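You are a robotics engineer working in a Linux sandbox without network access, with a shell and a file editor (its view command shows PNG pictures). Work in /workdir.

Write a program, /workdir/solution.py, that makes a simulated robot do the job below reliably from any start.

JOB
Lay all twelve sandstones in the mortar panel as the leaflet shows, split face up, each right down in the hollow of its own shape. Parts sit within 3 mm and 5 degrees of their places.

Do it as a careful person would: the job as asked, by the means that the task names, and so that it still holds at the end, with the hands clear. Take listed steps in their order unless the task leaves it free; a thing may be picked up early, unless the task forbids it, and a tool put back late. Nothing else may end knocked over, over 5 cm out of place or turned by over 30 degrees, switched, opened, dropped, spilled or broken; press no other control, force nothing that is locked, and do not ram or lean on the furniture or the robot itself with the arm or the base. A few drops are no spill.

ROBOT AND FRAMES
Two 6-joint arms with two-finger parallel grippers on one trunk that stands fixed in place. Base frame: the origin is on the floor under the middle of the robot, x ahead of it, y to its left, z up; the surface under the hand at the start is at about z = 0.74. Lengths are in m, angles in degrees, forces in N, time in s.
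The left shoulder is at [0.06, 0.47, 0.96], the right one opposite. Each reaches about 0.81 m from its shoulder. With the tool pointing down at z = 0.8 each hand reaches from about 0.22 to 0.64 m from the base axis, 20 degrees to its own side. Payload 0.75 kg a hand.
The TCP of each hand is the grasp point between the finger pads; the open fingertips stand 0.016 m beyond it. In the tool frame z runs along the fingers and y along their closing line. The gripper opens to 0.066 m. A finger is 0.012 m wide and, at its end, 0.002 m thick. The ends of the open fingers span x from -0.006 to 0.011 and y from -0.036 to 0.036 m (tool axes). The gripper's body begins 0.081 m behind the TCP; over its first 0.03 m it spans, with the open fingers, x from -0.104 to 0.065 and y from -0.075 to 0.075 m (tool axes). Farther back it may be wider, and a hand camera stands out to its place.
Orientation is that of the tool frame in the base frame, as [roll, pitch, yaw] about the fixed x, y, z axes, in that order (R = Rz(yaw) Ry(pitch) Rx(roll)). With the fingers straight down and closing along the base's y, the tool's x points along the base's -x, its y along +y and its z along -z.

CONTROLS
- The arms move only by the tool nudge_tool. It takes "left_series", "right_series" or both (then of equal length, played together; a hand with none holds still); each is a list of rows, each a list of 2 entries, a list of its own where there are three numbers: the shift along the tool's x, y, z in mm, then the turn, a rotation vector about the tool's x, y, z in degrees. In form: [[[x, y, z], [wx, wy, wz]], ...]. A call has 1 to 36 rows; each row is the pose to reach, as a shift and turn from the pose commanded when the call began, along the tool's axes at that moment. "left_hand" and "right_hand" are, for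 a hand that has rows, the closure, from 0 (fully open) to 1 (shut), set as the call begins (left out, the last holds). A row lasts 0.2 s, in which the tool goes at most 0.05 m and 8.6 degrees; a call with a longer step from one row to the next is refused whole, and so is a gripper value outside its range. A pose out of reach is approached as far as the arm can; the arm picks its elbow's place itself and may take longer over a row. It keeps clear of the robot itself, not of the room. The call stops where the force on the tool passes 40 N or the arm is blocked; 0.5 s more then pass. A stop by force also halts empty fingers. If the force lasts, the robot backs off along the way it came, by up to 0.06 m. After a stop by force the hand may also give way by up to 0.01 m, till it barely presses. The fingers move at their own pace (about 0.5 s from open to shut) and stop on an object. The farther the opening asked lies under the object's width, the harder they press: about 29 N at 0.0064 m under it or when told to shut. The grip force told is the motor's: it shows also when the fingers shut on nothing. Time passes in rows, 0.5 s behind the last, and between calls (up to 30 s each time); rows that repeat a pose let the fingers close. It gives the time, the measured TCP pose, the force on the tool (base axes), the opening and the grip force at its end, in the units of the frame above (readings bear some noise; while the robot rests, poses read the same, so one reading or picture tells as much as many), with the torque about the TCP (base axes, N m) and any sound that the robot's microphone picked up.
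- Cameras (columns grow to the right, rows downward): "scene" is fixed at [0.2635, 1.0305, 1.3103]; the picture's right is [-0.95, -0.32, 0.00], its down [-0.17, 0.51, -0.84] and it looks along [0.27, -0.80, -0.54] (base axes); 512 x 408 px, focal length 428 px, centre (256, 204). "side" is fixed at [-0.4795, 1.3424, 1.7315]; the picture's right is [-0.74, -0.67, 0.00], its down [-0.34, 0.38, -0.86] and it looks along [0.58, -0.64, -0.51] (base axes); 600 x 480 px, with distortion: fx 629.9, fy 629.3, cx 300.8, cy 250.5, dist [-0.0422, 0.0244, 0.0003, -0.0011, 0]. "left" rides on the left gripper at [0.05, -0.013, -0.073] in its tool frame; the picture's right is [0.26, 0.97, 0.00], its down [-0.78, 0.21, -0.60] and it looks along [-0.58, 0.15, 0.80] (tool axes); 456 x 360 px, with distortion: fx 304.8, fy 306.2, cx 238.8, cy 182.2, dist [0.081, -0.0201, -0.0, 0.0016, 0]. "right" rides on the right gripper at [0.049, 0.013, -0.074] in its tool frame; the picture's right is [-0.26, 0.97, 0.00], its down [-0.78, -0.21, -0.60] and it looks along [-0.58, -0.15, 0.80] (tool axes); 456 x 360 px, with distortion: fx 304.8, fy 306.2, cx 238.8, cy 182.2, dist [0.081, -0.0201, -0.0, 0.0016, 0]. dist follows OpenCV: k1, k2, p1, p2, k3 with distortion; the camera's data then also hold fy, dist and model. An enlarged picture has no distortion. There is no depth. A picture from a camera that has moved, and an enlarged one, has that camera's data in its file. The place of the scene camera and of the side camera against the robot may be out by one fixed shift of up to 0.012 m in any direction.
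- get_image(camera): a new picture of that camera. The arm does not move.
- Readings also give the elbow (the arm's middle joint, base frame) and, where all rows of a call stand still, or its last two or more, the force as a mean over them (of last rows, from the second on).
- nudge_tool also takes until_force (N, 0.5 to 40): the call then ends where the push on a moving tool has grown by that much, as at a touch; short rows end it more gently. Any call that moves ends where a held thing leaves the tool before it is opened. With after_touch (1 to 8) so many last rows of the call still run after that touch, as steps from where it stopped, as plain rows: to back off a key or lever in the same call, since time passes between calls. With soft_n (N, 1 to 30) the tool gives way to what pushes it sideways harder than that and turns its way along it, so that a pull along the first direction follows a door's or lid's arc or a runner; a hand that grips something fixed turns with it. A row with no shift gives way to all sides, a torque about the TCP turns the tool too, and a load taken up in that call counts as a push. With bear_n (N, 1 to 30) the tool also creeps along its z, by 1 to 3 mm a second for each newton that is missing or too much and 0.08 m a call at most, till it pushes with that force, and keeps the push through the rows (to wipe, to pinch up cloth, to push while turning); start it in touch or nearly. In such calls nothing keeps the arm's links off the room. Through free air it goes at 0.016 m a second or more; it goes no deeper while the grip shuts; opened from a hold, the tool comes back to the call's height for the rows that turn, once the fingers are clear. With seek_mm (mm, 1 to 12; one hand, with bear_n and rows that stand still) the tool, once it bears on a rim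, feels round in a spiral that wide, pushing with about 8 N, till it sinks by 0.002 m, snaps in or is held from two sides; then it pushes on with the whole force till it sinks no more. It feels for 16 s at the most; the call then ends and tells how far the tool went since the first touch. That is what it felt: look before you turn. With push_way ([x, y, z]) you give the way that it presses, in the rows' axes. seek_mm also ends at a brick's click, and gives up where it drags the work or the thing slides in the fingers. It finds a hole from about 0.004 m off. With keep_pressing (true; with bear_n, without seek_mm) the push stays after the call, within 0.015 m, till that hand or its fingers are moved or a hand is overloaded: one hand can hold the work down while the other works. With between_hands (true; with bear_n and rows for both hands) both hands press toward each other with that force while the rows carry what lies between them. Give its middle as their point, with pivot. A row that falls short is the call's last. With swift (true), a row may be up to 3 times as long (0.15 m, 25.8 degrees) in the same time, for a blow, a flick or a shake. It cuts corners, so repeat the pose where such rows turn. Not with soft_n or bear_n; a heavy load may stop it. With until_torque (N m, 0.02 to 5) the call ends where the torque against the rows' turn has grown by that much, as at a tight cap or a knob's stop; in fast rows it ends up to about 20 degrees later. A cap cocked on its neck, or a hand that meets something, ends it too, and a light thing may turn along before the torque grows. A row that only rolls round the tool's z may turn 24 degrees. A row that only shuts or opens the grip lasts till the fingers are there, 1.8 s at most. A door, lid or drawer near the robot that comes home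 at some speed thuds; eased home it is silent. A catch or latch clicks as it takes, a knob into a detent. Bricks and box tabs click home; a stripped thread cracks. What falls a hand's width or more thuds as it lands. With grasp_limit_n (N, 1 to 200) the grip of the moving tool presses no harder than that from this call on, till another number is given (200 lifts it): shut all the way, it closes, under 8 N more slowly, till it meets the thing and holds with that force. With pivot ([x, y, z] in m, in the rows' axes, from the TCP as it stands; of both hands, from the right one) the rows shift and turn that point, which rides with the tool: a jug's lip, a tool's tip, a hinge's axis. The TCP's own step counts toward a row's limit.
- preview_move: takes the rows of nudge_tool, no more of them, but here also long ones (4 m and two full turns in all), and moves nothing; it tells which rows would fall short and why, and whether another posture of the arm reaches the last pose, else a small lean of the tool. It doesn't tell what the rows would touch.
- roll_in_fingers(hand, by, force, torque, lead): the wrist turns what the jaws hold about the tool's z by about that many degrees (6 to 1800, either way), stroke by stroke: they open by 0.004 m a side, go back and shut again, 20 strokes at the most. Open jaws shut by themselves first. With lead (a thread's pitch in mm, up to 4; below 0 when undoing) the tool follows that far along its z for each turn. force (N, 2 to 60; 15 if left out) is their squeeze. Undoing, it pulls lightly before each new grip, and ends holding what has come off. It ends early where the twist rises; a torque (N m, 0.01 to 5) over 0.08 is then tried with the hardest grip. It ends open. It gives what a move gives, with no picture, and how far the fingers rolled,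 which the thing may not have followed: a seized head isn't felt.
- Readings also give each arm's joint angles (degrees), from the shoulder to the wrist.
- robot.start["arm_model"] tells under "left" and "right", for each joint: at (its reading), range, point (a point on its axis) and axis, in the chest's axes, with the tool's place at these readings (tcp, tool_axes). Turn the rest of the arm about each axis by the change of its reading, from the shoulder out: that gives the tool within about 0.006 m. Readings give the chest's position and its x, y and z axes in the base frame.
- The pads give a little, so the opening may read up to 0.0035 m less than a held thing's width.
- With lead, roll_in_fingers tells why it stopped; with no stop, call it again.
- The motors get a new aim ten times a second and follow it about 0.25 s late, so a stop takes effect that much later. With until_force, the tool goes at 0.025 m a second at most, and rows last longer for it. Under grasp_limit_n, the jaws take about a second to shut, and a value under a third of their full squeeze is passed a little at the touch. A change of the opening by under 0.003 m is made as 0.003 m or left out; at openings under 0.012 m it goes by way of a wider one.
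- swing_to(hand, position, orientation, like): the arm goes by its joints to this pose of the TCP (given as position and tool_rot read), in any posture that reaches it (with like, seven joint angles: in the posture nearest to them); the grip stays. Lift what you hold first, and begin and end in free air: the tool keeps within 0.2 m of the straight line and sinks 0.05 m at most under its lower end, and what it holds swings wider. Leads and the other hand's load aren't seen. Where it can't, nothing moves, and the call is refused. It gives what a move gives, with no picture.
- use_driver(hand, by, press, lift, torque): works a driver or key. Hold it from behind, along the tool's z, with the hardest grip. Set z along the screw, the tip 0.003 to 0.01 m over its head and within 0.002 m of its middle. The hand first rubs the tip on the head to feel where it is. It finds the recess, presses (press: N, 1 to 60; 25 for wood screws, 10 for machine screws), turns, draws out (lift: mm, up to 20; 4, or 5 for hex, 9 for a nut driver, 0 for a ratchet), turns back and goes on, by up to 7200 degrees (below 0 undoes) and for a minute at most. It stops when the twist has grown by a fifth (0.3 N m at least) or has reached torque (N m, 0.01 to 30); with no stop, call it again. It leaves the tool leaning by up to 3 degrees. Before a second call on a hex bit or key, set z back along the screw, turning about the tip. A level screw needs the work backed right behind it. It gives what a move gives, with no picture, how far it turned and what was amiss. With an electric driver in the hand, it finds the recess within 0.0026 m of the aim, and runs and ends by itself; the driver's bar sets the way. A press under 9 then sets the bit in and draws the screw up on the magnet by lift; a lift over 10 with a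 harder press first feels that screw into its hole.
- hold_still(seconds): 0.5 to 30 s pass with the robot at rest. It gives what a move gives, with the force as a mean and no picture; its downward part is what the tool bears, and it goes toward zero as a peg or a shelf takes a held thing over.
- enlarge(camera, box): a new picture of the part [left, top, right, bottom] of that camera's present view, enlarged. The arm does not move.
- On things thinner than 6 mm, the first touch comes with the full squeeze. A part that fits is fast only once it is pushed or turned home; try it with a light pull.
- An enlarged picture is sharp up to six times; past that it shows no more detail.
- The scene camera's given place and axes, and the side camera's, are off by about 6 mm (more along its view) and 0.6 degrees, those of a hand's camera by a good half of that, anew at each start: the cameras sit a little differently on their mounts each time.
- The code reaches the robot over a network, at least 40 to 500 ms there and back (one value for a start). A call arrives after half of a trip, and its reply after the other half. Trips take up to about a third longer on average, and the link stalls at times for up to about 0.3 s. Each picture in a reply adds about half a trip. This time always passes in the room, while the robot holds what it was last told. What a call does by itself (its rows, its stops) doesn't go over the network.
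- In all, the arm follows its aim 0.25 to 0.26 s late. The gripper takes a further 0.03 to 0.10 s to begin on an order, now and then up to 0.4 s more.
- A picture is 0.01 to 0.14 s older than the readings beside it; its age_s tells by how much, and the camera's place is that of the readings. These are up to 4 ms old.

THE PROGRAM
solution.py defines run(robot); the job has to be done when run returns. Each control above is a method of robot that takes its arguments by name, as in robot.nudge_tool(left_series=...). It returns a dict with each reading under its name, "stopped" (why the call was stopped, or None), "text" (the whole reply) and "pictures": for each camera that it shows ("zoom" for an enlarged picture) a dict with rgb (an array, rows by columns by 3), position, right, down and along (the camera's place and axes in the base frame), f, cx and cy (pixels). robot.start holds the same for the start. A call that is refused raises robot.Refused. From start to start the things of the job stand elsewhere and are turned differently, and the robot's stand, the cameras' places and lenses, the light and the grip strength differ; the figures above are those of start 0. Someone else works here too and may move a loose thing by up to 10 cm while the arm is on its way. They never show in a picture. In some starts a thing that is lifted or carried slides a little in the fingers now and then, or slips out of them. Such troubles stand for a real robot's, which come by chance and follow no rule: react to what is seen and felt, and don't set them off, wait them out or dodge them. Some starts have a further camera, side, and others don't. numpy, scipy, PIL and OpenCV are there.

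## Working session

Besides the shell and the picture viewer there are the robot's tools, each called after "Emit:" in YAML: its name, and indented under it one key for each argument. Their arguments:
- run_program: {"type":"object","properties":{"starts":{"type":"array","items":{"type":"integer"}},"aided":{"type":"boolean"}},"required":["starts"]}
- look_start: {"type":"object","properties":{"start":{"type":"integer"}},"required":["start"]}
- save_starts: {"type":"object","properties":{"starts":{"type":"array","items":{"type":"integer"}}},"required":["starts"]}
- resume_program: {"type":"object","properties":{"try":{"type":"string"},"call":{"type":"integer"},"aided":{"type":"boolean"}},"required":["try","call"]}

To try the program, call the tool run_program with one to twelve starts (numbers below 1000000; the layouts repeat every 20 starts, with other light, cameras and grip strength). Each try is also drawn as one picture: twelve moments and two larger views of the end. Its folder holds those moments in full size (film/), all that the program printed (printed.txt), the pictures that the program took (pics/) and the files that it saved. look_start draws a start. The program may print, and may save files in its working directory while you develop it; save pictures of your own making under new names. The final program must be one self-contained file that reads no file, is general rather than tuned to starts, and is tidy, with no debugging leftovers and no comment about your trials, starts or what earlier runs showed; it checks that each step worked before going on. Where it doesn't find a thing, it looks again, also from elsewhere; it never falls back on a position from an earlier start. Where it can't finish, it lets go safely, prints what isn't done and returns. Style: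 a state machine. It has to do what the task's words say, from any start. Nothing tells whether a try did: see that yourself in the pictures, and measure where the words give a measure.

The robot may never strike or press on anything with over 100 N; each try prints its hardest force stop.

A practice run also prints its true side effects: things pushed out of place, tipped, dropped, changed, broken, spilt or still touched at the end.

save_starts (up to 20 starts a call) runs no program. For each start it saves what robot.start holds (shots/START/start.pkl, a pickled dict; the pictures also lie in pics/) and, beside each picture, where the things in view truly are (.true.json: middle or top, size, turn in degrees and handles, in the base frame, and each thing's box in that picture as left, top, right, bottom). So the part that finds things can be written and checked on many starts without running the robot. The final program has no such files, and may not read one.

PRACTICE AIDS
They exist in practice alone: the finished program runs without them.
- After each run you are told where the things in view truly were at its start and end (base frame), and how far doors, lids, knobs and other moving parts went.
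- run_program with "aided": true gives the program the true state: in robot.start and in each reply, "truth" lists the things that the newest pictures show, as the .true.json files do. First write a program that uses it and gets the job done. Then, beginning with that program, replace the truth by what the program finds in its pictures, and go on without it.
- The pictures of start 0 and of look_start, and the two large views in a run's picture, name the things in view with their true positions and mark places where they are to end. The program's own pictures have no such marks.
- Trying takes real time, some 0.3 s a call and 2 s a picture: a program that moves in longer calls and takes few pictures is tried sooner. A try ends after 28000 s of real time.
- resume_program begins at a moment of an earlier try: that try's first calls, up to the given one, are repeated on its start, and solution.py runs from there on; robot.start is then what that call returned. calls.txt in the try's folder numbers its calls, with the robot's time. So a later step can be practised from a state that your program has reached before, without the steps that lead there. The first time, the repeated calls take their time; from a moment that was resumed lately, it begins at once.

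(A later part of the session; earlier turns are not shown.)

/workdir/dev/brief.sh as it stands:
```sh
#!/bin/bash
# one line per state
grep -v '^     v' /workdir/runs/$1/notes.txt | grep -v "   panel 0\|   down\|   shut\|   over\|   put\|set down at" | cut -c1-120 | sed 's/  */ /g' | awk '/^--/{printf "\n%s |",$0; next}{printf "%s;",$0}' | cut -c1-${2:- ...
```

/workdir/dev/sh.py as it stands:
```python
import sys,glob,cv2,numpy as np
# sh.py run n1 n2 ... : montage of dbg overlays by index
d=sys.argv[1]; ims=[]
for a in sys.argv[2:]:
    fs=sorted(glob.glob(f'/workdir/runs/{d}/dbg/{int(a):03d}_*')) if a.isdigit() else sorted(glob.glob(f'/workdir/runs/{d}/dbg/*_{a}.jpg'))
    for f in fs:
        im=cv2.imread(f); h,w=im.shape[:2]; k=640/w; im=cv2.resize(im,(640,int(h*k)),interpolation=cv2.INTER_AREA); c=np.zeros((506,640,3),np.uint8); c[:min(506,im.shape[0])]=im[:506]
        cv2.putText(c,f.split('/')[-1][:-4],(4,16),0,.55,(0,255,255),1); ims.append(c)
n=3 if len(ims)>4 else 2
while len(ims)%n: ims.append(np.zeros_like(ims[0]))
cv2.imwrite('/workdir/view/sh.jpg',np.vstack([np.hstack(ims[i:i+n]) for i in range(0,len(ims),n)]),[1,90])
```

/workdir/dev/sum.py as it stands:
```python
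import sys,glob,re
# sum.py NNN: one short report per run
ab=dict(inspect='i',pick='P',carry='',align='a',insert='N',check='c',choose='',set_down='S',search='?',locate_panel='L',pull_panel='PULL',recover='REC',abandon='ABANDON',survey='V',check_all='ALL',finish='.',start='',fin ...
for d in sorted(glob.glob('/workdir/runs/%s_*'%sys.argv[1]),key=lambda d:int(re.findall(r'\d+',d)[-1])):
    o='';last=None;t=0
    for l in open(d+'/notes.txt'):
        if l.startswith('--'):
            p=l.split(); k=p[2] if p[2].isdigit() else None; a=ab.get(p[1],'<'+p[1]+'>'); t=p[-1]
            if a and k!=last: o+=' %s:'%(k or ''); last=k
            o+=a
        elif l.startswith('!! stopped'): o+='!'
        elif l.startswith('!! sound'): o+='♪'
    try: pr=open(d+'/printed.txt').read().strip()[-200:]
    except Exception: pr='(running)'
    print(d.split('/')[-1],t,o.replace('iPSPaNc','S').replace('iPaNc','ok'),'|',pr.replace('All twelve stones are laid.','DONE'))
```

Emit:
run_program:
  starts: [1,3,4,5,6,7,8,10,13,14]

```text
start 1: the program ran to its end; ended at 1334 s after 583 calls; force stops 0; side effects: none; picture: runs/011_start1/film.png
truly, at the start (base frame, m): mortar panel middle [0.504, 0.186, 0.753], turned -94.0 degrees; orange sandstone middle [0.469, -0.228, 0.764], turned -90.0 degrees; cream sandstone middle [0.53, 0.589, 0.764], turned 86.0 degrees; brown sandstone middle [0.635, -0.284, 0.765], turned -49.0 degrees; yellow sandstone middle [0.653, 0.606, 0.764], turned -101.0 degrees; beige sandstone middle [0.538, -0.224, 0.764], turned 92.0 degrees; red sandstone middle [0.589, -0.049, 0.765], turned -172.0 degrees; yellow sandstone middle [0.447, 0.555, 0.764], turned -174.0 degrees; cream sandstone middle [0.641, 0.482, 0.764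], turned 122.0 degrees; brown sandstone middle [0.641, -0.139, 0.765], turned 98.0 degrees; yellow sandstone middle [0.436, 0.438, 0.764], turned -24.0 degrees; beige sandstone middle [0.528, 0.464, 0.764], turned 91.0 degrees; orange sandstone middle [0.39, -0.109, 0.762], turned 73.0 degrees; teal t-shirt middle [0.445, -0.448, 0.762], its own corners (two of the hem, then the upper outer ends) [[0.468, -0.499, 0.743], [0.439, -0.444, 0.742], [0.507, -0.416, 0.741], [0.33, -0.492, 0.741]], the middle of its top edge [0.41, -0.403, 0.742], 22% lying open
truly, at the end (base frame, m): mortar panel middle [0.503, 0.186, 0.753], turned -94.0 degrees; orange sandstone middle [0.456, 0.298, 0.765], turned -94.0 degrees; cream sandstone middle [0.452, 0.219, 0.765], turned -94.0 degrees; brown sandstone middle [0.447, 0.146, 0.766], turned -94.0 degrees; yellow sandstone middle [0.442, 0.068, 0.765], turned -93.0 degrees; beige sandstone middle [0.516, 0.311, 0.765], turned -94.0 degrees; red sandstone middle [0.512, 0.227, 0.766], turned -94.0 degrees; yellow sandstone middle [0.505, 0.141, 0.765], turned -92.0 degrees; cream sandstone middle [0.501, 0.07, 0.765], turned -94.0 degrees; brown sandstone middle [0.569, 0.3, 0.766], turned -94.0 degrees; yellow sandstone middle [0.566, 0.224, 0.765], turned -94.0 degrees; beige sandstone middle [0.559, 0.138, 0.765], turned -94.0 degrees; orange sandstone middle [0.555, 0.057, 0.766], turned -94.0 degrees; teal t-shirt middle [0.445, -0.448, 0.762], its own corners (two of the hem, then the upper outer ends) [[0.468, -0.499, 0.743], [0.439, -0.444, 0.742], [0.507, -0.416, 0.741], [0.33, -0.492, 0.741]], the middle of its top edge [0.41, -0.403, 0.742], 22% lying open; first stone board middle [0.529, 0.527, 0.746], turned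 -91.0 degrees
All twelve stones are laid.

start 3: the program ran to its end; ended at 1366 s after 605 calls; force stops 0; side effects: none; picture: runs/011_start3/film.png
truly, at the start (base frame, m): mortar panel middle [0.486, 0.139, 0.753], turned 17.0 degrees; orange sandstone middle [0.416, -0.201, 0.764], turned -2.0 degrees; cream sandstone middle [0.507, 0.518, 0.764], turned 6.0 degrees; brown sandstone middle [0.66, -0.247, 0.764], turned -4.0 degrees; yellow sandstone middle [0.632, 0.606, 0.764], turned -112.0 degrees; beige sandstone middle [0.549, -0.242, 0.764], turned -16.0 degrees; red sandstone middle [0.52, -0.105, 0.765], turned -96.0 degrees; yellow sandstone middle [0.381, 0.545, 0.76], turned 153.0 degrees; cream sandstone middle [0.626, 0.496, 0.764], turned -179.0 degrees; brown sandstone middle [0.652, -0.101, 0.765], turned -24.0 degrees; yellow sandstone middle [0.342, 0.422, 0.752], turned -72.0 degrees; beige sandstone middle [0.517, 0.425, 0.764], turned -170.0 degrees; orange sandstone middle [0.435, -0.091, 0.765], turned -12.0 degrees; second stone board middle [0.517, -0.167, 0.746], turned -93.0 degrees; teal t-shirt middle [0.445, -0.448, 0.762], its own corners (two of the hem, then the upper outer ends) [[0.468, -0.499, 0.743], [0.439, -0.444, 0.742], [0.507, -0.416, 0.741], [0.33, -0.492, 0.741]], the middle of its top edge [0.41, -0.403, 0.742], 22% lying open
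truly, at the end (base frame, m): mortar panel middle [0.486, 0.139, 0.753], turned 17.0 degrees; orange sandstone middle [0.397, 0.056, 0.765], turned 17.0 degrees; cream sandstone middle [0.473, 0.079, 0.765], turned 17.0 degrees; brown sandstone middle [0.545, 0.099, 0.766], turned 17.0 degrees; yellow sandstone middle [0.62, 0.121, 0.765], turned 17.0 degrees; beige sandstone middle [0.364, 0.109, 0.765], turned 17.0 degrees; red sandstone middle [0.445, 0.132, 0.766], turned 17.0 degrees; yellow sandstone middle [0.529, 0.156, 0.765], turned 17.0 degrees; cream sandstone middle [0.595, 0.176, 0.765], turned 16.0 degrees; brown sandstone middle [0.356, 0.162, 0.766], turned 17.0 degrees; yellow sandstone middle [0.429, 0.184, 0.765], turned 16.0 degrees; beige sandstone middle [0.512, 0.208, 0.765], turned 17.0 degrees; orange sandstone middle [0.591, 0.231, 0.766], turned 16.0 degrees; teal t-shirt middle [0.445, -0.448, 0.762], its own corners (two of the hem, then the upper outer ends) [[0.468, -0.499, 0.743], [0.439, -0.444, 0.742], [0.507, -0.416, 0.741], [0.33, -0.492, 0.741]], the middle of its top edge [0.41, -0.403, 0.742], 22% lying open; first stone board middle [0.537, 0.511, 0.746], turned -87.0 degrees; second stone board middle [0.517, -0.167, 0.746], turned -93.0 degrees
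All twelve stones are laid.

start 4: the program ran to its end; ended at 1473 s after 613 calls; force stops 0; side effects: none; picture: runs/011_start4/film.png
truly, at the start (base frame, m): mortar panel middle [0.5, 0.115, 0.753], turned 173.0 degrees; orange sandstone middle [0.439, -0.249, 0.764], turned 18.0 degrees; cream sandstone middle [0.502, 0.595, 0.764], turned -153.0 degrees; brown sandstone middle [0.642, -0.253, 0.765], turned 74.0 degrees; yellow sandstone middle [0.664, 0.567, 0.762], turned 69.0 degrees; beige sandstone middle [0.53, -0.217, 0.764], turned 94.0 degrees; red sandstone middle [0.526, -0.107, 0.765], turned 72.0 degrees; yellow sandstone middle [0.357, 0.576, 0.761], turned -64.0 degrees; cream sandstone middle [0.587, 0.484, 0.764], turned 177.0 degrees; brown sandstone middle [0.669, -0.126, 0.765], turned 2.0 degrees; yellow sandstone middle [0.42, 0.467, 0.764], turned -13.0 degrees; beige sandstone middle [0.564, 0.414, 0.764], turned 171.0 degrees; orange sandstone middle [0.417, -0.082, 0.765], turned -119.0 degrees; second stone board middle [0.53, -0.155, 0.746], turned -90.0 degrees; teal t-shirt middle [0.445, -0.448, 0.762], its own corners (two of the hem, then the upper outer ends) [[0.468, -0.499, 0.743], [0.439, -0.444, 0.742], [0.507, -0.416, 0.741], [0.33, -0.492, 0.741]], the middle of its top edge [0.41, -0.403, 0.742], 22% lying open
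truly, at the end (base frame, m): mortar panel middle [0.5, 0.115, 0.753], turned 173.0 degrees; orange sandstone middle [0.615, 0.156, 0.765], turned 174.0 degrees; cream sandstone middle [0.536, 0.165, 0.765], turned 173.0 degrees; brown sandstone middle [0.462, 0.173, 0.766], turned 174.0 degrees; yellow sandstone middle [0.386, 0.184, 0.765], turned 173.0 degrees; beige sandstone middle [0.623, 0.096, 0.765], turned 174.0 degrees; red sandstone middle [0.54, 0.107, 0.766], turned 173.0 degrees; yellow sandstone middle [0.453, 0.115, 0.765], turned 173.0 degrees; cream sandstone middle [0.383, 0.125, 0.765], turned 173.0 degrees; brown sandstone middle [0.611, 0.042, 0.766], turned 174.0 degrees; yellow sandstone middle [0.535, 0.053, 0.765], turned 173.0 degrees; beige sandstone middle [0.447, 0.063, 0.765], turned 173.0 degrees; orange sandstone middle [0.367, 0.072, 0.766], turned 173.0 degrees; teal t-shirt middle [0.445, -0.448, 0.762], its own corners (two of the hem, then the upper outer ends) [[0.468, -0.499, 0.743], [0.439, -0.444, 0.742], [0.507, -0.416, 0.741], [0.33, -0.492, 0.741]], the middle of its top edge [0.41, -0.403, 0.742], 22% lying open; first stone board middle [0.51, 0.506, 0.746], turned -93.0 degrees
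All twelve stones are laid.

start 5: the program ran to its end; ended at 1316 s after 554 calls; force stops 0; side effects: none; picture: runs/011_start5/film.png
truly, at the start (base frame, m): mortar panel middle [0.48, 0.217, 0.753], turned 174.0 degrees; orange sandstone middle [0.418, -0.209, 0.764], turned 51.0 degrees; cream sandstone middle [0.52, 0.573, 0.764], turned 90.0 degrees; brown sandstone middle [0.651, -0.157, 0.765], turned -179.0 degrees; yellow sandstone middle [0.634, 0.552, 0.764], turned 78.0 degrees; beige sandstone middle [0.533, -0.23, 0.764], turned -76.0 degrees; red sandstone middle [0.555, -0.071, 0.765], turned -90.0 degrees; yellow sandstone middle [0.415, 0.522, 0.764], turned -26.0 degrees; cream sandstone middle [0.596, 0.394, 0.764], turned -22.0 degrees; brown sandstone middle [0.63, -0.073, 0.765], turned -83.0 degrees; yellow sandstone middle [0.362, 0.422, 0.759], turned 42.0 degrees; beige sandstone middle [0.475, 0.43, 0.764], turned 1.0 degrees; orange sandstone middle [0.447, -0.083, 0.765], turned -92.0 degrees; second stone board middle [0.542, -0.14, 0.746], turned -87.0 degrees; teal t-shirt middle [0.445, -0.448, 0.762], its own corners (two of the hem, then the upper outer ends) [[0.468, -0.499, 0.743], [0.439, -0.444, 0.742], [0.507, -0.416, 0.741], [0.33, -0.492, 0.741]], the middle of its top edge [0.41, -0.403, 0.742], 22% lying open
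truly, at the end (base frame, m): mortar panel middle [0.48, 0.217, 0.753], turned 174.0 degrees; orange sandstone middle [0.593, 0.26, 0.765], turned 175.0 degrees; cream sandstone middle [0.516, 0.269, 0.765], turned 174.0 degrees; brown sandstone middle [0.441, 0.275, 0.766], turned 175.0 degrees; yellow sandstone middle [0.362, 0.284, 0.765], turned 174.0 degrees; beige sandstone middle [0.602, 0.202, 0.765], turned 174.0 degrees; red sandstone middle [0.52, 0.21, 0.766], turned 174.0 degrees; yellow sandstone middle [0.434, 0.218, 0.765], turned 175.0 degrees; cream sandstone middle [0.363, 0.225, 0.765], turned 175.0 degrees; brown sandstone middle [0.59, 0.148, 0.766], turned 174.0 degrees; yellow sandstone middle [0.516, 0.155, 0.765], turned 174.0 degrees; beige sandstone middle [0.428, 0.164, 0.765], turned 174.0 degrees; orange sandstone middle [0.348, 0.171, 0.766], turned 174.0 degrees; teal t-shirt middle [0.445, -0.448, 0.762], its own corners (two of the hem, then the upper outer ends) [[0.468, -0.499, 0.743], [0.439, -0.444, 0.742], [0.507, -0.416, 0.741], [0.33, -0.492, 0.741]], the middle of its top edge [0.41, -0.403, 0.742], 22% lying open; first stone board middle [0.523, 0.51, 0.746], turned -87.0 degrees
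All twelve stones are laid.

start 6: the program ran to its end; ended at 1342 s after 572 calls; force stops 0; side effects: none; picture: runs/011_start6/film.png
truly, at the start (base frame, m): mortar panel middle [0.5, 0.13, 0.753], turned -90.0 degrees; orange sandstone middle [0.412, -0.256, 0.764], turned -150.0 degrees; cream sandstone middle [0.519, 0.521, 0.764], turned 91.0 degrees; brown sandstone middle [0.642, -0.254, 0.765], turned 118.0 degrees; yellow sandstone middle [0.622, 0.528, 0.764], turned -95.0 degrees; beige sandstone middle [0.533, -0.341, 0.763], turned -50.0 degrees; red sandstone middle [0.551, -0.113, 0.765], turned 6.0 degrees; yellow sandstone middle [0.393, 0.569, 0.764], turned 144.0 degrees; cream sandstone middle [0.645, 0.347, 0.764], turned 79.0 degrees; brown sandstone middle [0.681, -0.155, 0.763], turned -177.0 degrees; yellow sandstone middle [0.448, 0.462, 0.764], turned -90.0 degrees; beige sandstone middle [0.53, 0.403, 0.764], turned 92.0 degrees; orange sandstone middle [0.438, -0.143, 0.765], turned -95.0 degrees; second stone board middle [0.53, -0.205, 0.746], turned -90.0 degrees; teal t-shirt middle [0.445, -0.498, 0.762], its own corners (two of the hem, then the upper outer ends) [[0.468, -0.549, 0.743], [0.439, -0.494, 0.742], [0.507, -0.466, 0.741], [0.33, -0.542, 0.741]], the middle of its top edge [0.41, -0.453, 0.742], 22% lying open
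truly, at the end (base frame, m): mortar panel middle [0.466, 0.144, 0.753], turned -89.0 degrees; orange sandstone middle [0.41, 0.252, 0.765], turned -89.0 degrees; cream sandstone middle [0.411, 0.173, 0.765], turned -89.0 degrees; brown sandstone middle [0.412, 0.099, 0.766], turned -89.0 degrees; yellow sandstone middle [0.413, 0.02, 0.765], turned -89.0 degrees; beige sandstone middle [0.469, 0.269, 0.765], turned -88.0 degrees; red sandstone middle [0.47, 0.184, 0.766], turned -89.0 degrees; yellow sandstone middle [0.471, 0.099, 0.765], turned -89.0 degrees; cream sandstone middle [0.474, 0.03, 0.765], turned -89.0 degrees; brown sandstone middle [0.717, -0.1, 0.753], turned -178.0 degrees; yellow sandstone middle [0.523, 0.187, 0.765], turned -89.0 degrees; beige sandstone middle [0.526, 0.101, 0.765], turned -89.0 degrees; orange sandstone middle [0.529, 0.02, 0.766], turned -89.0 degrees; teal t-shirt middle [0.445, -0.498, 0.762], its own corners (two of the hem, then the upper outer ends) [[0.468, -0.549, 0.743], [0.439, -0.494, 0.742], [0.507, -0.466, 0.741], [0.33, -0.542, 0.741]], the middle of its top edge [0.41, -0.453, 0.742], 22% lying open; first stone board middle [0.53, 0.465, 0.746], turned -90.0 degrees; second stone board middle [0.53, -0.205, 0.746], turned -90.0 degrees
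Not laid: brown stone (row 1, place 1)

start 7: the program ran to its end; ended at 1660 s after 653 calls; force stops 0; side effects: none; picture: runs/011_start7/film.png
truly, at the start (base frame, m): mortar panel middle [0.504, 0.138, 0.753], turned -87.0 degrees; orange sandstone middle [0.419, -0.31, 0.764], turned 149.0 degrees; cream sandstone middle [0.481, 0.521, 0.764], turned 164.0 degrees; brown sandstone middle [0.654, -0.296, 0.765], turned -110.0 degrees; yellow sandstone middle [0.68, 0.537, 0.762], turned -16.0 degrees; beige sandstone middle [0.517, -0.327, 0.764], turned 99.0 degrees; red sandstone middle [0.53, -0.143, 0.765], turned -93.0 degrees; yellow sandstone middle [0.377, 0.489, 0.762], turned -162.0 degrees; cream sandstone middle [0.643, 0.372, 0.764], turned 166.0 degrees; brown sandstone middle [0.676, -0.144, 0.765], turned -129.0 degrees; yellow sandstone middle [0.381, 0.396, 0.762], turned -105.0 degrees; beige sandstone middle [0.542, 0.394, 0.764], turned 87.0 degrees; orange sandstone middle [0.408, -0.2, 0.765], turned 166.0 degrees; second stone board middle [0.53, -0.205, 0.746], turned -90.0 degrees
truly, at the end (base frame, m): mortar panel middle [0.472, 0.152, 0.753], turned -86.0 degrees; orange sandstone middle [0.411, 0.256, 0.765], turned -87.0 degrees; cream sandstone middle [0.416, 0.177, 0.765], turned -87.0 degrees; brown sandstone middle [0.421, 0.105, 0.766], turned -86.0 degrees; yellow sandstone middle [0.426, 0.025, 0.765], turned -86.0 degrees; beige sandstone middle [0.47, 0.275, 0.765], turned -87.0 degrees; red sandstone middle [0.475, 0.193, 0.766], turned -86.0 degrees; yellow sandstone middle [0.48, 0.105, 0.765], turned -86.0 degrees; cream sandstone middle [0.485, 0.035, 0.765], turned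 -86.0 degrees; brown sandstone middle [0.524, 0.272, 0.766], turned -86.0 degrees; yellow sandstone middle [0.527, 0.197, 0.765], turned -86.0 degrees; beige sandstone middle [0.533, 0.109, 0.765], turned -86.0 degrees; orange sandstone middle [0.538, 0.028, 0.766], turned -86.0 degrees; teal t-shirt middle [0.445, -0.498, 0.762], its own corners (two of the hem, then the upper outer ends) [[0.468, -0.549, 0.743], [0.439, -0.494, 0.742], [0.507, -0.466, 0.741], [0.33, -0.542, 0.741]], the middle of its top edge [0.41, -0.453, 0.742], 22% lying open; first stone board middle [0.53, 0.465, 0.746], turned -90.0 degrees; second stone board middle [0.53, -0.205, 0.746], turned -90.0 degrees
All twelve stones are laid.

start 8: the program ran to its end; ended at 1770 s after 748 calls; force stops 0; side effects: none; picture: runs/011_start8/film.png
truly, at the start (base frame, m): mortar panel middle [0.501, 0.055, 0.753], turned -178.0 degrees; orange sandstone middle [0.442, -0.32, 0.764], turned -75.0 degrees; cream sandstone middle [0.48, 0.563, 0.764], turned -71.0 degrees; brown sandstone middle [0.683, -0.245, 0.763], turned 71.0 degrees; yellow sandstone middle [0.622, 0.528, 0.764], turned -95.0 degrees; beige sandstone middle [0.528, -0.245, 0.764], turned -177.0 degrees; red sandstone middle [0.524, -0.192, 0.765], turned 179.0 degrees; yellow sandstone middle [0.34, 0.454, 0.752], turned 99.0 degrees; cream sandstone middle [0.636, 0.351, 0.764], turned 21.0 degrees; brown sandstone middle [0.657, -0.15, 0.765], turned 6.0 degrees; yellow sandstone middle [0.426, 0.386, 0.764], turned -20.0 degrees; beige sandstone middle [0.53, 0.403, 0.764], turned 92.0 degrees; orange sandstone middle [0.39, -0.176, 0.765], turned 90.0 degrees; second stone board middle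 [0.53, -0.205, 0.746], turned -90.0 degrees; teal t-shirt middle [0.445, -0.498, 0.762], its own corners (two of the hem, then the upper outer ends) [[0.468, -0.549, 0.743], [0.439, -0.494, 0.742], [0.507, -0.466, 0.741], [0.33, -0.542, 0.741]], the middle of its top edge [0.41, -0.453, 0.742], 22% lying open
truly, at the end (base frame, m): mortar panel middle [0.478, 0.085, 0.753], turned -179.0 degrees; orange sandstone middle [0.586, 0.142, 0.765], turned -179.0 degrees; cream sandstone middle [0.508, 0.14, 0.765], turned -179.0 degrees; brown sandstone middle [0.432, 0.138, 0.766], turned -179.0 degrees; yellow sandstone middle [0.355, 0.137, 0.765], turned -178.0 degrees; beige sandstone middle [0.602, 0.083, 0.765], turned -178.0 degrees; red sandstone middle [0.519, 0.081, 0.766], turned -179.0 degrees; yellow sandstone middle [0.433, 0.081, 0.765], turned -178.0 degrees; cream sandstone middle [0.362, 0.079, 0.765], turned -179.0 degrees; brown sandstone middle [0.597, 0.028, 0.766], turned -179.0 degrees; yellow sandstone middle [0.522, 0.027, 0.765], turned -179.0 degrees; beige sandstone middle [0.434, 0.026, 0.765], turned -179.0 degrees; orange sandstone middle [0.352, 0.025, 0.766], turned -179.0 degrees; teal t-shirt middle [0.445, -0.498, 0.762], its own corners (two of the hem, then the upper outer ends) [[0.468, -0.549, 0.743], [0.439, -0.494, 0.742], [0.507, -0.466, 0.741], [0.33, -0.542, 0.741]], the middle of its top edge [0.41, -0.453, 0.742], 22% lying open; first stone board middle [0.53, 0.465, 0.746], turned -90.0 degrees; second stone board middle [0.53, -0.205, 0.746], turned -90.0 degrees
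All twelve stones are laid.

start 10: the program ran to its end; ended at 1608 s after 591 calls; force stops 0; side effects: none; picture: runs/011_start10/film.png
truly, at the start (base frame, m): mortar panel middle [0.491, 0.19, 0.753], turned -5.0 degrees; orange sandstone middle [0.414, -0.274, 0.764], turned 65.0 degrees; cream sandstone middle [0.489, 0.559, 0.764], turned 115.0 degrees; brown sandstone middle [0.622, -0.217, 0.765], turned -88.0 degrees; yellow sandstone middle [0.624, 0.497, 0.764], turned -170.0 degrees; beige sandstone middle [0.55, -0.255, 0.764], turned -86.0 degrees; red sandstone middle [0.508, -0.084, 0.765], turned -90.0 degrees; yellow sandstone middle [0.357, 0.525, 0.76], turned 32.0 degrees; cream sandstone middle [0.651, 0.364, 0.76], turned -166.0 degrees; brown sandstone middle [0.611, -0.089, 0.765], turned -29.0 degrees; yellow sandstone middle [0.395, 0.434, 0.764], turned -112.0 degrees; beige sandstone middle [0.51, 0.404, 0.764], turned -97.0 degrees; orange sandstone middle [0.427, -0.135, 0.765], turned 87.0 degrees; second stone board middle [0.53, -0.155, 0.746], turned -90.0 degrees
truly, at the end (base frame, m): mortar panel middle [0.491, 0.19, 0.753], turned -5.0 degrees; orange sandstone middle [0.378, 0.146, 0.765], turned -5.0 degrees; cream sandstone middle [0.458, 0.138, 0.765], turned -5.0 degrees; brown sandstone middle [0.532, 0.132, 0.766], turned -5.0 degrees; yellow sandstone middle [0.609, 0.125, 0.765], turned -5.0 degrees; beige sandstone middle [0.368, 0.206, 0.765], turned -5.0 degrees; red sandstone middle [0.451, 0.199, 0.766], turned -5.0 degrees; yellow sandstone middle [0.537, 0.19, 0.765], turned -6.0 degrees; cream sandstone middle [0.608, 0.183, 0.765], turned -6.0 degrees; brown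 sandstone middle [0.378, 0.26, 0.766], turned -5.0 degrees; yellow sandstone middle [0.456, 0.252, 0.765], turned -5.0 degrees; beige sandstone middle [0.541, 0.243, 0.765], turned -5.0 degrees; orange sandstone middle [0.621, 0.236, 0.766], turned -5.0 degrees; teal t-shirt middle [0.445, -0.448, 0.762], its own corners (two of the hem, then the upper outer ends) [[0.468, -0.499, 0.743], [0.439, -0.444, 0.742], [0.507, -0.416, 0.741], [0.33, -0.492, 0.741]], the middle of its top edge [0.41, -0.403, 0.742], 22% lying open; first stone board middle [0.517, 0.497, 0.746], turned -86.0 degrees
All twelve stones are laid.

start 13: the program ran to its end; ended at 2310 s after 973 calls; force stops 0; side effects: none; picture: runs/011_start13/film.png
truly, at the start (base frame, m): mortar panel middle [0.474, 0.217, 0.753], turned -20.0 degrees; orange sandstone middle [0.384, -0.201, 0.763], turned 115.0 degrees; cream sandstone middle [0.53, 0.577, 0.764], turned 87.0 degrees; brown sandstone middle [0.646, -0.261, 0.765], turned 76.0 degrees; yellow sandstone middle [0.673, 0.603, 0.764], turned 157.0 degrees; beige sandstone middle [0.535, -0.241, 0.764], turned 177.0 degrees; red sandstone middle [0.526, -0.084, 0.765], turned -90.0 degrees; yellow sandstone middle [0.365, 0.587, 0.759], turned 9.0 degrees; cream sandstone middle [0.6, 0.434, 0.764], turned -118.0 degrees; brown sandstone middle [0.618, -0.078, 0.765], turned -83.0 degrees; yellow sandstone middle [0.361, 0.486, 0.752], turned 87.0 degrees; beige sandstone middle [0.485, 0.447, 0.764], turned 169.0 degrees; orange sandstone middle [0.397, -0.096, 0.765], turned 73.0 degrees; second stone board middle [0.53, -0.146, 0.746], turned -87.0 degrees
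truly, at the end (base frame, m): mortar panel middle [0.474, 0.217, 0.753], turned -20.0 degrees; orange sandstone middle [0.353, 0.205, 0.765], turned -20.0 degrees; cream sandstone middle [0.427, 0.177, 0.765], turned -20.0 degrees; brown sandstone middle [0.499, 0.151, 0.766], turned -20.0 degrees; yellow sandstone middle [0.569, 0.122, 0.765], turned -20.0 degrees; beige sandstone middle [0.36, 0.265, 0.765], turned -20.0 degrees; red sandstone middle [0.438, 0.236, 0.766], turned -20.0 degrees; yellow sandstone middle [0.52, 0.205, 0.765], turned -20.0 degrees; cream sandstone middle [0.586, 0.181, 0.765], turned -20.0 degrees; brown sandstone middle [0.383, 0.313, 0.766], turned -21.0 degrees; yellow sandstone middle [0.456, 0.287, 0.765], turned -20.0 degrees; beige sandstone middle [0.537, 0.257, 0.765], turned -20.0 degrees; orange sandstone middle [0.614, 0.229, 0.766], turned -21.0 degrees; teal t-shirt middle [0.445, -0.448, 0.762], its own corners (two of the hem, then the upper outer ends) [[0.468, -0.499, 0.743], [0.439, -0.444, 0.742], [0.507, -0.416, 0.741], [0.33, -0.492, 0.741]], the middle of its top edge [0.41, -0.403, 0.742], 22% lying open; first stone board middle [0.53, 0.515, 0.746], turned -90.0 degrees
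All twelve stones are laid.

start 14: the program ran to its end; ended at 1345 s after 583 calls; force stops 0; side effects: none; picture: runs/011_start14/film.png
truly, at the start (base frame, m): mortar panel middle [0.5, 0.13, 0.753], turned -90.0 degrees; orange sandstone middle [0.383, -0.266, 0.764], turned 145.0 degrees; cream sandstone middle [0.53, 0.528, 0.764], turned 87.0 degrees; brown sandstone middle [0.626, -0.287, 0.765], turned 114.0 degrees; yellow sandstone middle [0.681, 0.552, 0.762], turned -117.0 degrees; beige sandstone middle [0.537, -0.302, 0.764], turned 19.0 degrees; red sandstone middle [0.574, -0.148, 0.765], turned 42.0 degrees; yellow sandstone middle [0.397, 0.564, 0.764], turned -118.0 degrees; cream sandstone middle [0.657, 0.413, 0.764], turned -16.0 degrees; brown sandstone middle [0.675, -0.156, 0.762], turned -89.0 degrees; yellow sandstone middle [0.389, 0.413, 0.764], turned -87.0 degrees; beige sandstone middle [0.516, 0.425, 0.764], turned -11.0 degrees; orange sandstone middle [0.403, -0.164, 0.765], turned -115.0 degrees; second stone board middle [0.523, -0.198, 0.746], turned -89.0 degrees; teal t-shirt middle [0.445, -0.498, 0.762], its own corners (two of the hem, then the upper outer ends) [[0.469, -0.548, 0.743], [0.44, -0.494, 0.742], [0.507, -0.465, 0.741], [0.33, -0.542, 0.741]], the middle of its top edge [0.41, -0.452, 0.742], 22% lying open
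truly, at the end (base frame, m): mortar panel middle [0.467, 0.145, 0.753], turned -89.0 degrees; orange sandstone middle [0.411, 0.253, 0.765], turned -89.0 degrees; cream sandstone middle [0.411, 0.174, 0.765], turned -89.0 degrees; brown sandstone middle [0.413, 0.098, 0.766], turned -89.0 degrees; yellow sandstone middle [0.414, 0.021, 0.765], turned -89.0 degrees; beige sandstone middle [0.471, 0.27, 0.765], turned -89.0 degrees; red sandstone middle [0.471, 0.184, 0.766], turned -89.0 degrees; yellow sandstone middle [0.472, 0.099, 0.765], turned -88.0 degrees; cream sandstone middle [0.473, 0.027, 0.765], turned -89.0 degrees; brown sandstone middle [0.675, -0.156, 0.762], turned -89.0 degrees; yellow sandstone middle [0.524, 0.186, 0.765], turned -89.0 degrees; beige sandstone middle [0.528, 0.101, 0.765], turned -89.0 degrees; orange sandstone middle [0.529, 0.019, 0.766], turned -89.0 degrees; teal t-shirt middle [0.445, -0.498, 0.762], its own corners (two of the hem, then the upper outer ends) [[0.469, -0.548, 0.743], [0.44, -0.494, 0.742], [0.507, -0.465, 0.741], [0.33, -0.542, 0.741]], the middle of its top edge [0.41, -0.452, 0.742], 22% lying open; first stone board middle [0.53, 0.465, 0.746], turned -90.0 degrees; second stone board middle [0.523, -0.198, 0.746], turned -89.0 degrees
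Not laid: brown stone (row 1, place 1)
```

```bash
cd /workdir; python dev/sum.py 011; dev/brief.sh 011_start6 400 | sed -n '5,16p'; echo; dev/brief.sh 011_start14 400| sed -n '5,14p'
```

```text
011_start1 t=1328 FCV 0:S 1:ok 2:ok 3:iPSPaNaNc 4:S 5:S 6:ok 7:S 8:S 9:ok 10:S 11:?PSPaNcALL :. | DONE
011_start3 t=1362 FCV 0:S 1:ok 2:ok 3:iPSPaaNc 4:S 5:iPSPaNaaNc 6:??PaNc 7:ok 8:ok 9:ok 10:S 11:SALL 9:icALL :. | DONE
011_start4 t=1468 FCV 0:S 1:ok 2:ok 3:S 4:iPSPi?ok 5:iPS!REC?S 6:ok 7:ok 8:S 9:ok 10:S 11:SALL :. | DONE
011_start5 t=1312 FCV 0:S 1:ok 2:ok 3:iPaNaNaNc 4:S 5:S 6:iPaaNc 7:ok 8:S 9:ok 10:iPi?S 11:okALL :. | DONE
011_start6 t=1337 FCV 0:PULLLiPi?iPABANDON 1:ok 2:ok 3:iPaSPS 4:S 5:S 6:iPaaNc 7:ok 8:S 9:ok 10:S 11:okALL :. | Not laid: brown stone (row 1, place 1)
011_start7 t=1654 FCV 0:PULLLiPSPSPok 1:ok 2:ok 3:iPS 4:iPi?S 5:S 6:ok 7:S 8:iPSPok 9:ok 10:ok 11:iPaNaNcALL :. | DONE
011_start8 t=1765 FCV 0:PULLLPULLPULLiPSPaNaNaNaNaNaNSPaNaNaNaNaNaNSPaNaNaNaNc 1:ok 2:ok 3:ok 4:S 5:Sok 6:ok 7:ok 8:S 9:ok 10:?PSPSPaNc 11:okALL :. | DONE
011_start10 t=1599 FCV 0:S 1:ok 2:ok 3:S 4:S 5:S 6:ok 7:iPS 8:S 9:ok 10:S 11:SALL :. | DONE
011_start13 t=2305 FCV 0:????PSPaNc 1:iPiPok 2:ok 3:iPiPSP!REC?iPaSPaNc 4:iPSPaaNc 5:iPSP!REC?okok 6:??PaNc 7:ok 8:iPSPaaNcok 9:ok 10:iPSPaaLFLFLFLFLFLFLFLFLFLFLFLFLFLFLFLFLFLFLFLFLFLFLFLFLFLSPaaNcok 11:SALL :. | DONE
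011_start14 t=1340 FCV 0:PULLL??PABANDON 1:ok 2:ok 3:S 4:S 5:S 6:iPi?ok 7:ok 8:iPSPok 9:ok 10:iPRECS 11:SALL :. | Not laid: brown stone (row 1, place 1)
-- survey left t=89 | found 11 0.80 [615.7 527.7 751.7] yaw -95 tilt 2; found 1 0.70 [443.1 465.1 749.7] yaw -90 tilt 2; found 8 0.69 [ 411.4 -250.9 750.9] yaw -149 tilt 2; found 2 0.67 [523.9 405.2 753.1] yaw 92 tilt 0; found 3 0.67 [ 432.1 -141.5 753.9] yaw -95 tilt 3; found 5 0.65 [ 546.1 -106.9 752.7] yaw 6 tilt 5; found 9 0.63 [516.9 524.6 750.8] yaw 91 tilt 2; found 10 0.61 [ 636.8 -250.5 75
-- choose right t=159 |
-- pull_panel 0 right t=159 | pull [-0. 0. 0.] [0.4 0.2 0.8]; pulled 12 3.4 [-2.2 4. 1.2] [11.8, -4.6, -1.1]; pulled 18 4.9 [-2.6 7.2 2.7] [13.8, -5.0, -0.5]; pulled 24 5.2 [-2.8 7.6 2.6] [16.7, -6.8, 1.3]; pulled 30 10.2 [-7.4 9.3 3.2] [19.5, -9.4, 5.3]; pulled 36 9.9 [-7.3 8.7 2.2] [19.7, -10.1, 9.5]; pulled 42 13.9 [-11.3 9.7 2. ] [21.0, -8.5, 7.1]; pulled 48 18.0 [-15.3 10.7 1.7] [20.0, -10.2,
-- locate_panel 0 left t=222 | panel search (0.8257459782559984, np.float64(0.8025083268788216), 484, array([ 0.1, -0. , 1.4, -2.4, -0.4, 0.3]));
-- choose 0 left t=231 |
-- inspect 0 left t=231 | found 0 0.72 [ 677. -150.2 748.4] yaw -177 tilt 15;
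-- pick 0 right t=244 | grip right p44 a18 h18 cost 6.0 fetch 0.066 [ 32.5 66.2 37.5 -18.8 49.6 39.5]; pre 0.52 0.46 67 col 12.4 [-0.1 0.2 1.5 -2.1 0.8 -0.5];
-- inspect 0 right t=251 |
-- search 0 right t=258 | found 10 0.76 [ 637.5 -249.9 751.1] yaw 118 tilt 3; found 5 0.73 [ 546.7 -106.6 752.9] yaw 6 tilt 4; found 0 0.69 [715.6 -96.8 740.6] yaw -178 tilt 0;
-- inspect 0 right t=270 | found 0 0.70 [715.9 -96.8 740.4] yaw -178 tilt 2;
-- pick 0 right t=278 |
-- abandon 0 right t=278 |

-- survey left t=82 | found 8 0.75 [ 391.5 -266.2 751.8] yaw 145 tilt 1; found 2 0.73 [516.5 428.9 751.7] yaw -11 tilt 1; found 5 0.71 [ 577.9 -143.4 750.9] yaw 42 tilt 2; found 4 0.70 [ 540.6 -300.1 751.3] yaw 20 tilt 1; found 9 0.70 [531.8 531.2 751.6] yaw 88 tilt 0; found 7 0.70 [660.6 417.2 751.1] yaw -15 tilt 0; found 1 0.69 [387.9 415.8 751.9] yaw -87 tilt 2; found 6 0.67 [394.5 567.8 752.2]
-- choose right t=148 |
-- pull_panel 0 right t=148 | pull [-0. 0. 0.] [0.4 0.2 0.8]; pulled 12 3.9 [-2.5 4.6 1.6] [11.3, -5.4, -0.8]; pulled 18 4.7 [-2.8 6.2 2.7] [9.5, -2.8, -1.0]; pulled 24 7.5 [-5.3 7.4 3.8] [18.4, -9.0, 2.2]; pulled 30 7.3 [-5.4 6.7 3.1] [15.0, -7.2, 7.6]; pulled 36 8.1 [-6.2 6.8 2.9] [19.3, -9.1, 6.7]; pulled 42 12.5 [-10.2 8.4 3.1] [19.2, -8.9, 8.8]; pulled 48 17.9 [-15.2 10.5 3.3] [19.9, -9.8, 9.
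-- locate_panel 0 left t=214 | panel search (0.8485075272992341, np.float64(0.8386027214514786), 471, array([ 0.1, -0.2, 1. , -2.1, -0.4, 0.6]));
-- choose 0 left t=224 |
-- search 0 left t=224 | found 10 0.75 [ 631.2 -281.9 750.6] yaw 114 tilt 4;
-- search 0 right t=240 | found 0 0.59 [ 685.5 -134.5 735.2] yaw 105 tilt 26;
-- pick 0 right t=246 |
-- abandon 0 right t=246 |
-- choose right t=246 |
```

```bash
cd /workdir; grep -v '^     v' runs/011_start8/notes.txt | sed -n '/-- pull_panel/,/-- inspect 1 /p' | grep -v "pulled\|   panel 0\|^-- insert\|^-- choose\|^-- carry" | sed 's/  */ /g' | cut -c1-150 | head -90
```

```text
-- pull_panel 0 right t=173
 pull [-0. 0. 0.] [0.4 0.1 0.8]
-- locate_panel 0 left t=239
 panel search (0.8235047374271292, np.float64(0.8119685090092901), 466, array([ 0.2, -0. , -0.9, 3.9, 0.2, 0. ]))
-- pull_panel 0 left t=249
 pull None None
-- pull_panel 0 left t=249
 pull None None
-- inspect 0 left t=249
 found 0 0.67 [ 655.4 -150.1 752.5] yaw 5 tilt 0
-- pick 0 right t=276
 grip right p-30 a0 h17 cost 1.6 fetch 0.066 [ 32.4 61.6 47.7 -18.5 46.1 -145.2]
 pre 0.90 0.89 47 col 1.6 [-0. -0. 0.1 -0.2 -1.2 -0.9]
 down [ 0.3 -0.2 0. 0.7 -0. 0.8] [-3.1, -1.9, 1.0]
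 shut -0.6 [ 0.3 -0.1 -0.3 1. -0.5 0.1]
 hold 0.82 0.81 26 col 0.9 [ 0.1 -0.2 0.3 2.1 0.2 1. ] open -0.6
 lay cost inf [-46.4 0.1 173.8 -0.4 -0.6 17.3]
-- set_down 0 right t=297
 set down at (array([ 0.3, -0.2, 0.7]), np.float64(90.0), np.float64(0.0))
 hold 0.86 0.85 25 col 1.4 [-0.1 -0.1 0.3 0.8 -0. 0.3] open -0.6
 put [ 0. -0.4 0.3 2. -0.8 -1.8]
-- pick 0 right t=328
 grip left p44 a18 h18 cost 6.0 lay 0.066 [-63. 61.1 56.2 -44.1 28.1 52.8]
 pre 0.83 0.81 52 col 1.7 [-0.1 0.9 -0.1 1.3 4.2 -0.5]
 down [ 0. -0.2 -0.2 0.5 1. 0.1] [-3.5, 4.6, 3.0]
 shut -0.5 [-0.1 -0.1 -0.3 0. 0.6 0.4]
 hold 0.68 0.63 54 col 2.8 [ 0.3 2.6 1.5 -4.8 -0.3 -0.4] open -0.5
 lay cost 1.0 [ 63.1 -0.4 167. 22.4 -0.8 19.1]
-- align 0 left t=365
 hold 0.72 0.71 53 col 2.5 [ 0.3 1.8 0.3 -2. 0.6 -0.5] open -0.5
 over [ 0. 0.2 0. -0.6 0.5 19.4]
 in [ 0.1 1. -0.2 -1.9 1.3 8.3] [-6.5, 8.3, 8.3]
-- align 0 left t=379
 hold 0.72 0.71 53 col 1.1 [ 0.1 1.7 -0.4 -1.3 0.6 0.1] open -0.5
 over [ 0.1 -0.2 0. 0.6 0.5 19.4]
 in [ 0.2 0.6 -0.4 -2.4 2.5 7.5] [-5.0, 4.0, 5.2]
-- align 0 left t=393
 hold 0.63 0.62 53 col 1.1 [ 0.4 1.5 -0.1 -1. 0.3 0.2] open -0.5
 over [-0.1 0.2 -0.1 -1.1 -0. 18.2]
 in [ 0.4 0.6 -0.2 -2.8 2.5 7.6] [-9.4, 9.1, 6.7]
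-- align 0 left t=404
 hold 0.77 0.75 53 col 3.2 [-1.6 -2.8 0.8 0.5 -0.7 -1.4] open -0.5
 over [-0.2 -0.4 0.1 0.6 -0.6 16.7]
 in [ 0.4 1.1 -0. -3.5 1.1 7.3] [-5.3, 4.7, 8.3]
-- align 0 left t=415
 hold 0.71 0.70 53 col 2.6 [ 0. 0.8 -0. -0.1 0. 0.4] open -0.5
 over [ 0.1 0.1 -0.2 0.2 0.7 18.7]
 in [ 0.7 1.1 -0.1 -4. 3.7 9.9] [-4.1, 4.7, 5.0]
-- align 0 left t=428
 hold 0.74 0.72 53 col 3.0 [-0.1 0.1 -0.2 0.2 -0. 0.2] open -0.5
 over [ 0. -0. 0.2 -0.4 -1.3 17.6]
 in [ 0.9 1. -0.1 -4.5 3.1 7.8] [-6.7, 7.7, 4.3]
-- set_down 0 left t=443
 set down at (array([0.6, 0.3, 0.7]), np.float64(-149.99999999999997), np.float64(0.0))
 hold 0.72 0.69 53 col 3.2 [-0.2 -0.1 -0. 0.3 -0.3 0.1] open -0.5
 put [ 0.5 0.1 -0.3 -0.5 2.2 -0.9]
-- pick 0 left t=461
 grip left p44 a18 h18 cost 6.0 lay 0.066 [ -37.2 42.7 96.1 62.8 45.5 -122.6]
 pre 0.83 0.79 49 col 2.3 [-0.3 0.9 -1.2 7.1 -0.7 -1.8]
 down [ 0.4 0.1 -0.2 0.3 1.6 0.3] [-3.5, 2.5, 3.3]
 shut -0.5 [ 0.3 -0. -0.1 -0. 3.6 -0.1]
 hold 0.73 0.67 54 col 2.9 [-1. 2.2 2.2 -7.1 -0.6 -0.5] open -0.5
 lay cost 0.3 [ 63.7 -2.7 166.6 24.7 -1.2 19.4]
-- align 0 left t=487
 hold 0.72 0.72 54 col 3.2 [-0.3 0.9 0.5 -1. 0.2 -0.2] open -0.5
 over [-0.2 -0.3 -0.2 1.9 0.9 17. ]
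 in [ 0.7 0.6 -0.1 -4.5 2.1 7.5] [-6.8, 7.1, 4.4]
-- align 0 left t=503
 hold 0.70 0.68 55 col 2.4 [-0.2 0.5 0.7 -0.8 -0.2 -0.3] open -0.5
 over [ 0. 0. -0.3 0.8 0.9 16.8]
 in [ 0.4 0.7 -0.3 -3.4 2. 8.3] [-7.5, 8.6, 7.1]
-- align 0 left t=518
 hold 0.70 0.70 54 col 3.0 [-0.1 -0.4 0. 0.4 -0.1 -0. ] open -0.5
 over [ 0.1 0.1 -0.2 0. 0.8 17.8]
 in [ 0.5 0.9 0.1 -2.8 2.4 8.6] [-9.0, 9.2, 7.0]
-- align 0 left t=529
 hold 0.68 0.67 54 col 2.9 [-0.4 0.3 0.3 -0.6 0. -0.2] open -0.5
 over [ 0.2 0.3 -0.4 0.4 1.2 18.5]
 in [ 0.9 1.2 0.1 -4.2 3.8 8.1] [-6.2, 4.9, 4.1]
-- align 0 left t=538
 hold 0.72 0.71 54 col 3.0 [ 0.1 1. 0. -0.1 -0.1 0.5] open -0.5
 over [-0.1 -0.1 0.1 -0.7 -1.7 16.7]
 in [ 0.7 1. -0.1 -3.9 2.3 8.9] [-3.7, 4.5, 3.3]
-- align 0 left t=554
 hold 0.71 0.70 54 col 2.8 [ 1. 1.3 -0.9 0.4 0.2 1.2] open -0.5
 over [ 0. -0.1 -0.2 0.6 0. 19.1]
 in [ 0.5 0.8 -0.2 -4. 3.4 7.8] [-7.1, 8.3, 5.5]
-- set_down 0 left t=565
 set down at (array([0.6, 0.3, 0.7]), np.float64(-149.99999999999997), np.float64(0.0))
 hold 0.71 0.67 54 col 3.3 [-0.2 -0.5 -0.4 0.7 -0.2 -0. ] open -0.5
```

```bash
cd /workdir; ls runs/011_start8/dbg | sed -n 1,24p | tr '\n' ' '; grep -n "pulled" runs/011_start8/notes.txt | cut -c1-80 | tr '\n' ';'; python dev/sh.py 011_start8 8 9 10 11 12 13;  grep -v '^     v' runs/011_start8/notes.txt | sed -n '/t=565/,/-- inspect 1 /p' | grep  " in \|grip\|seat" | cut -c1-100
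```

```text
000_bare.jpg 001_panel_v30.jpg 002_found_v33.jpg 003_found_v34.jpg 004_pre_v35.jpg 005_hold_v36.jpg 006_hold_v37.jpg 007_pre_v38.jpg 008_hold_v39.jpg 009_hold_v40.jpg 010_panel_v40.jpg 011_hold_v41.jpg 012_panel_v41.jpg 013_hold_v42.jpg 014_panel_v42.jpg 015_hold_v43.jpg 016_panel_v43.jpg 017_hold_v44.jpg 018_panel_v44.jpg 019_hold_v45.jpg 020_panel_v45.jpg 021_hold_v46.jpg 022_pre_v47.jpg 023_hold_v48.jpg 56:   pulled 12 3.5 [-3.   2.3  0.1] [9.8, -12.8, -3.8];57:   pulled 18 6.1 [-4.3  4.5  1.7] [12.3, -13.9, -2.7];58:   pulled 24 10.4 [-7.2  7.8  3.1] [11.0, -12.5, -0.4];59:   pulled 30 15.5 [-10.2  12.    4.3] [11.9, -14.6, -0.3];60:   pulled 36 15.5 [-10.2  12.    4.3] [12.8, -15.5, 7.5];61:   pulled 42 15.6 [-10.1  12.2   4.1] [13.4, -17.2, 10.1];62:   pulled 48 20.6 [-12.4  16.6   3. ] [13.7, -18.0, 9.0];63:   pulled 54 24.4 [-14.4  19.8   2.5] [16.0, -18.7, 12.8];64:   pulled 60 28.3 [-16.2  23.3   0.9] [19.7, -22.9, 12.4];65:   pulled 66 42.0 [-24.6  34.3   2.8] [10.9, -14.5, 2.0];   grip left p44 a18 h18 cost 6.0 lay 0.066 [ -37.    42.7   96.1   62.7   45.6 -122.7]
   in [ 0.5  0.9 -0.1 -3.7  1.7  8.4] [-4.6, 4.4, 5.1]
   in [ 0.3  1.1 -0.1 -2.4  2.4  8.6] [-4.7, 4.0, 6.2]
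   in [ 0.9  1.1 -0.1 -4.8  2.3  8.8] [-7.1, 7.5, 5.0]
   in [ 0.9  0.7 -0.  -3.6  1.9  3.2] [-1.4, 2.0, 1.8]
   seat 0 0.83 0.80 106 col 1.1 [ 0.1  0.8 -0.   0.8  0.5 -1.3] top -0.7
```

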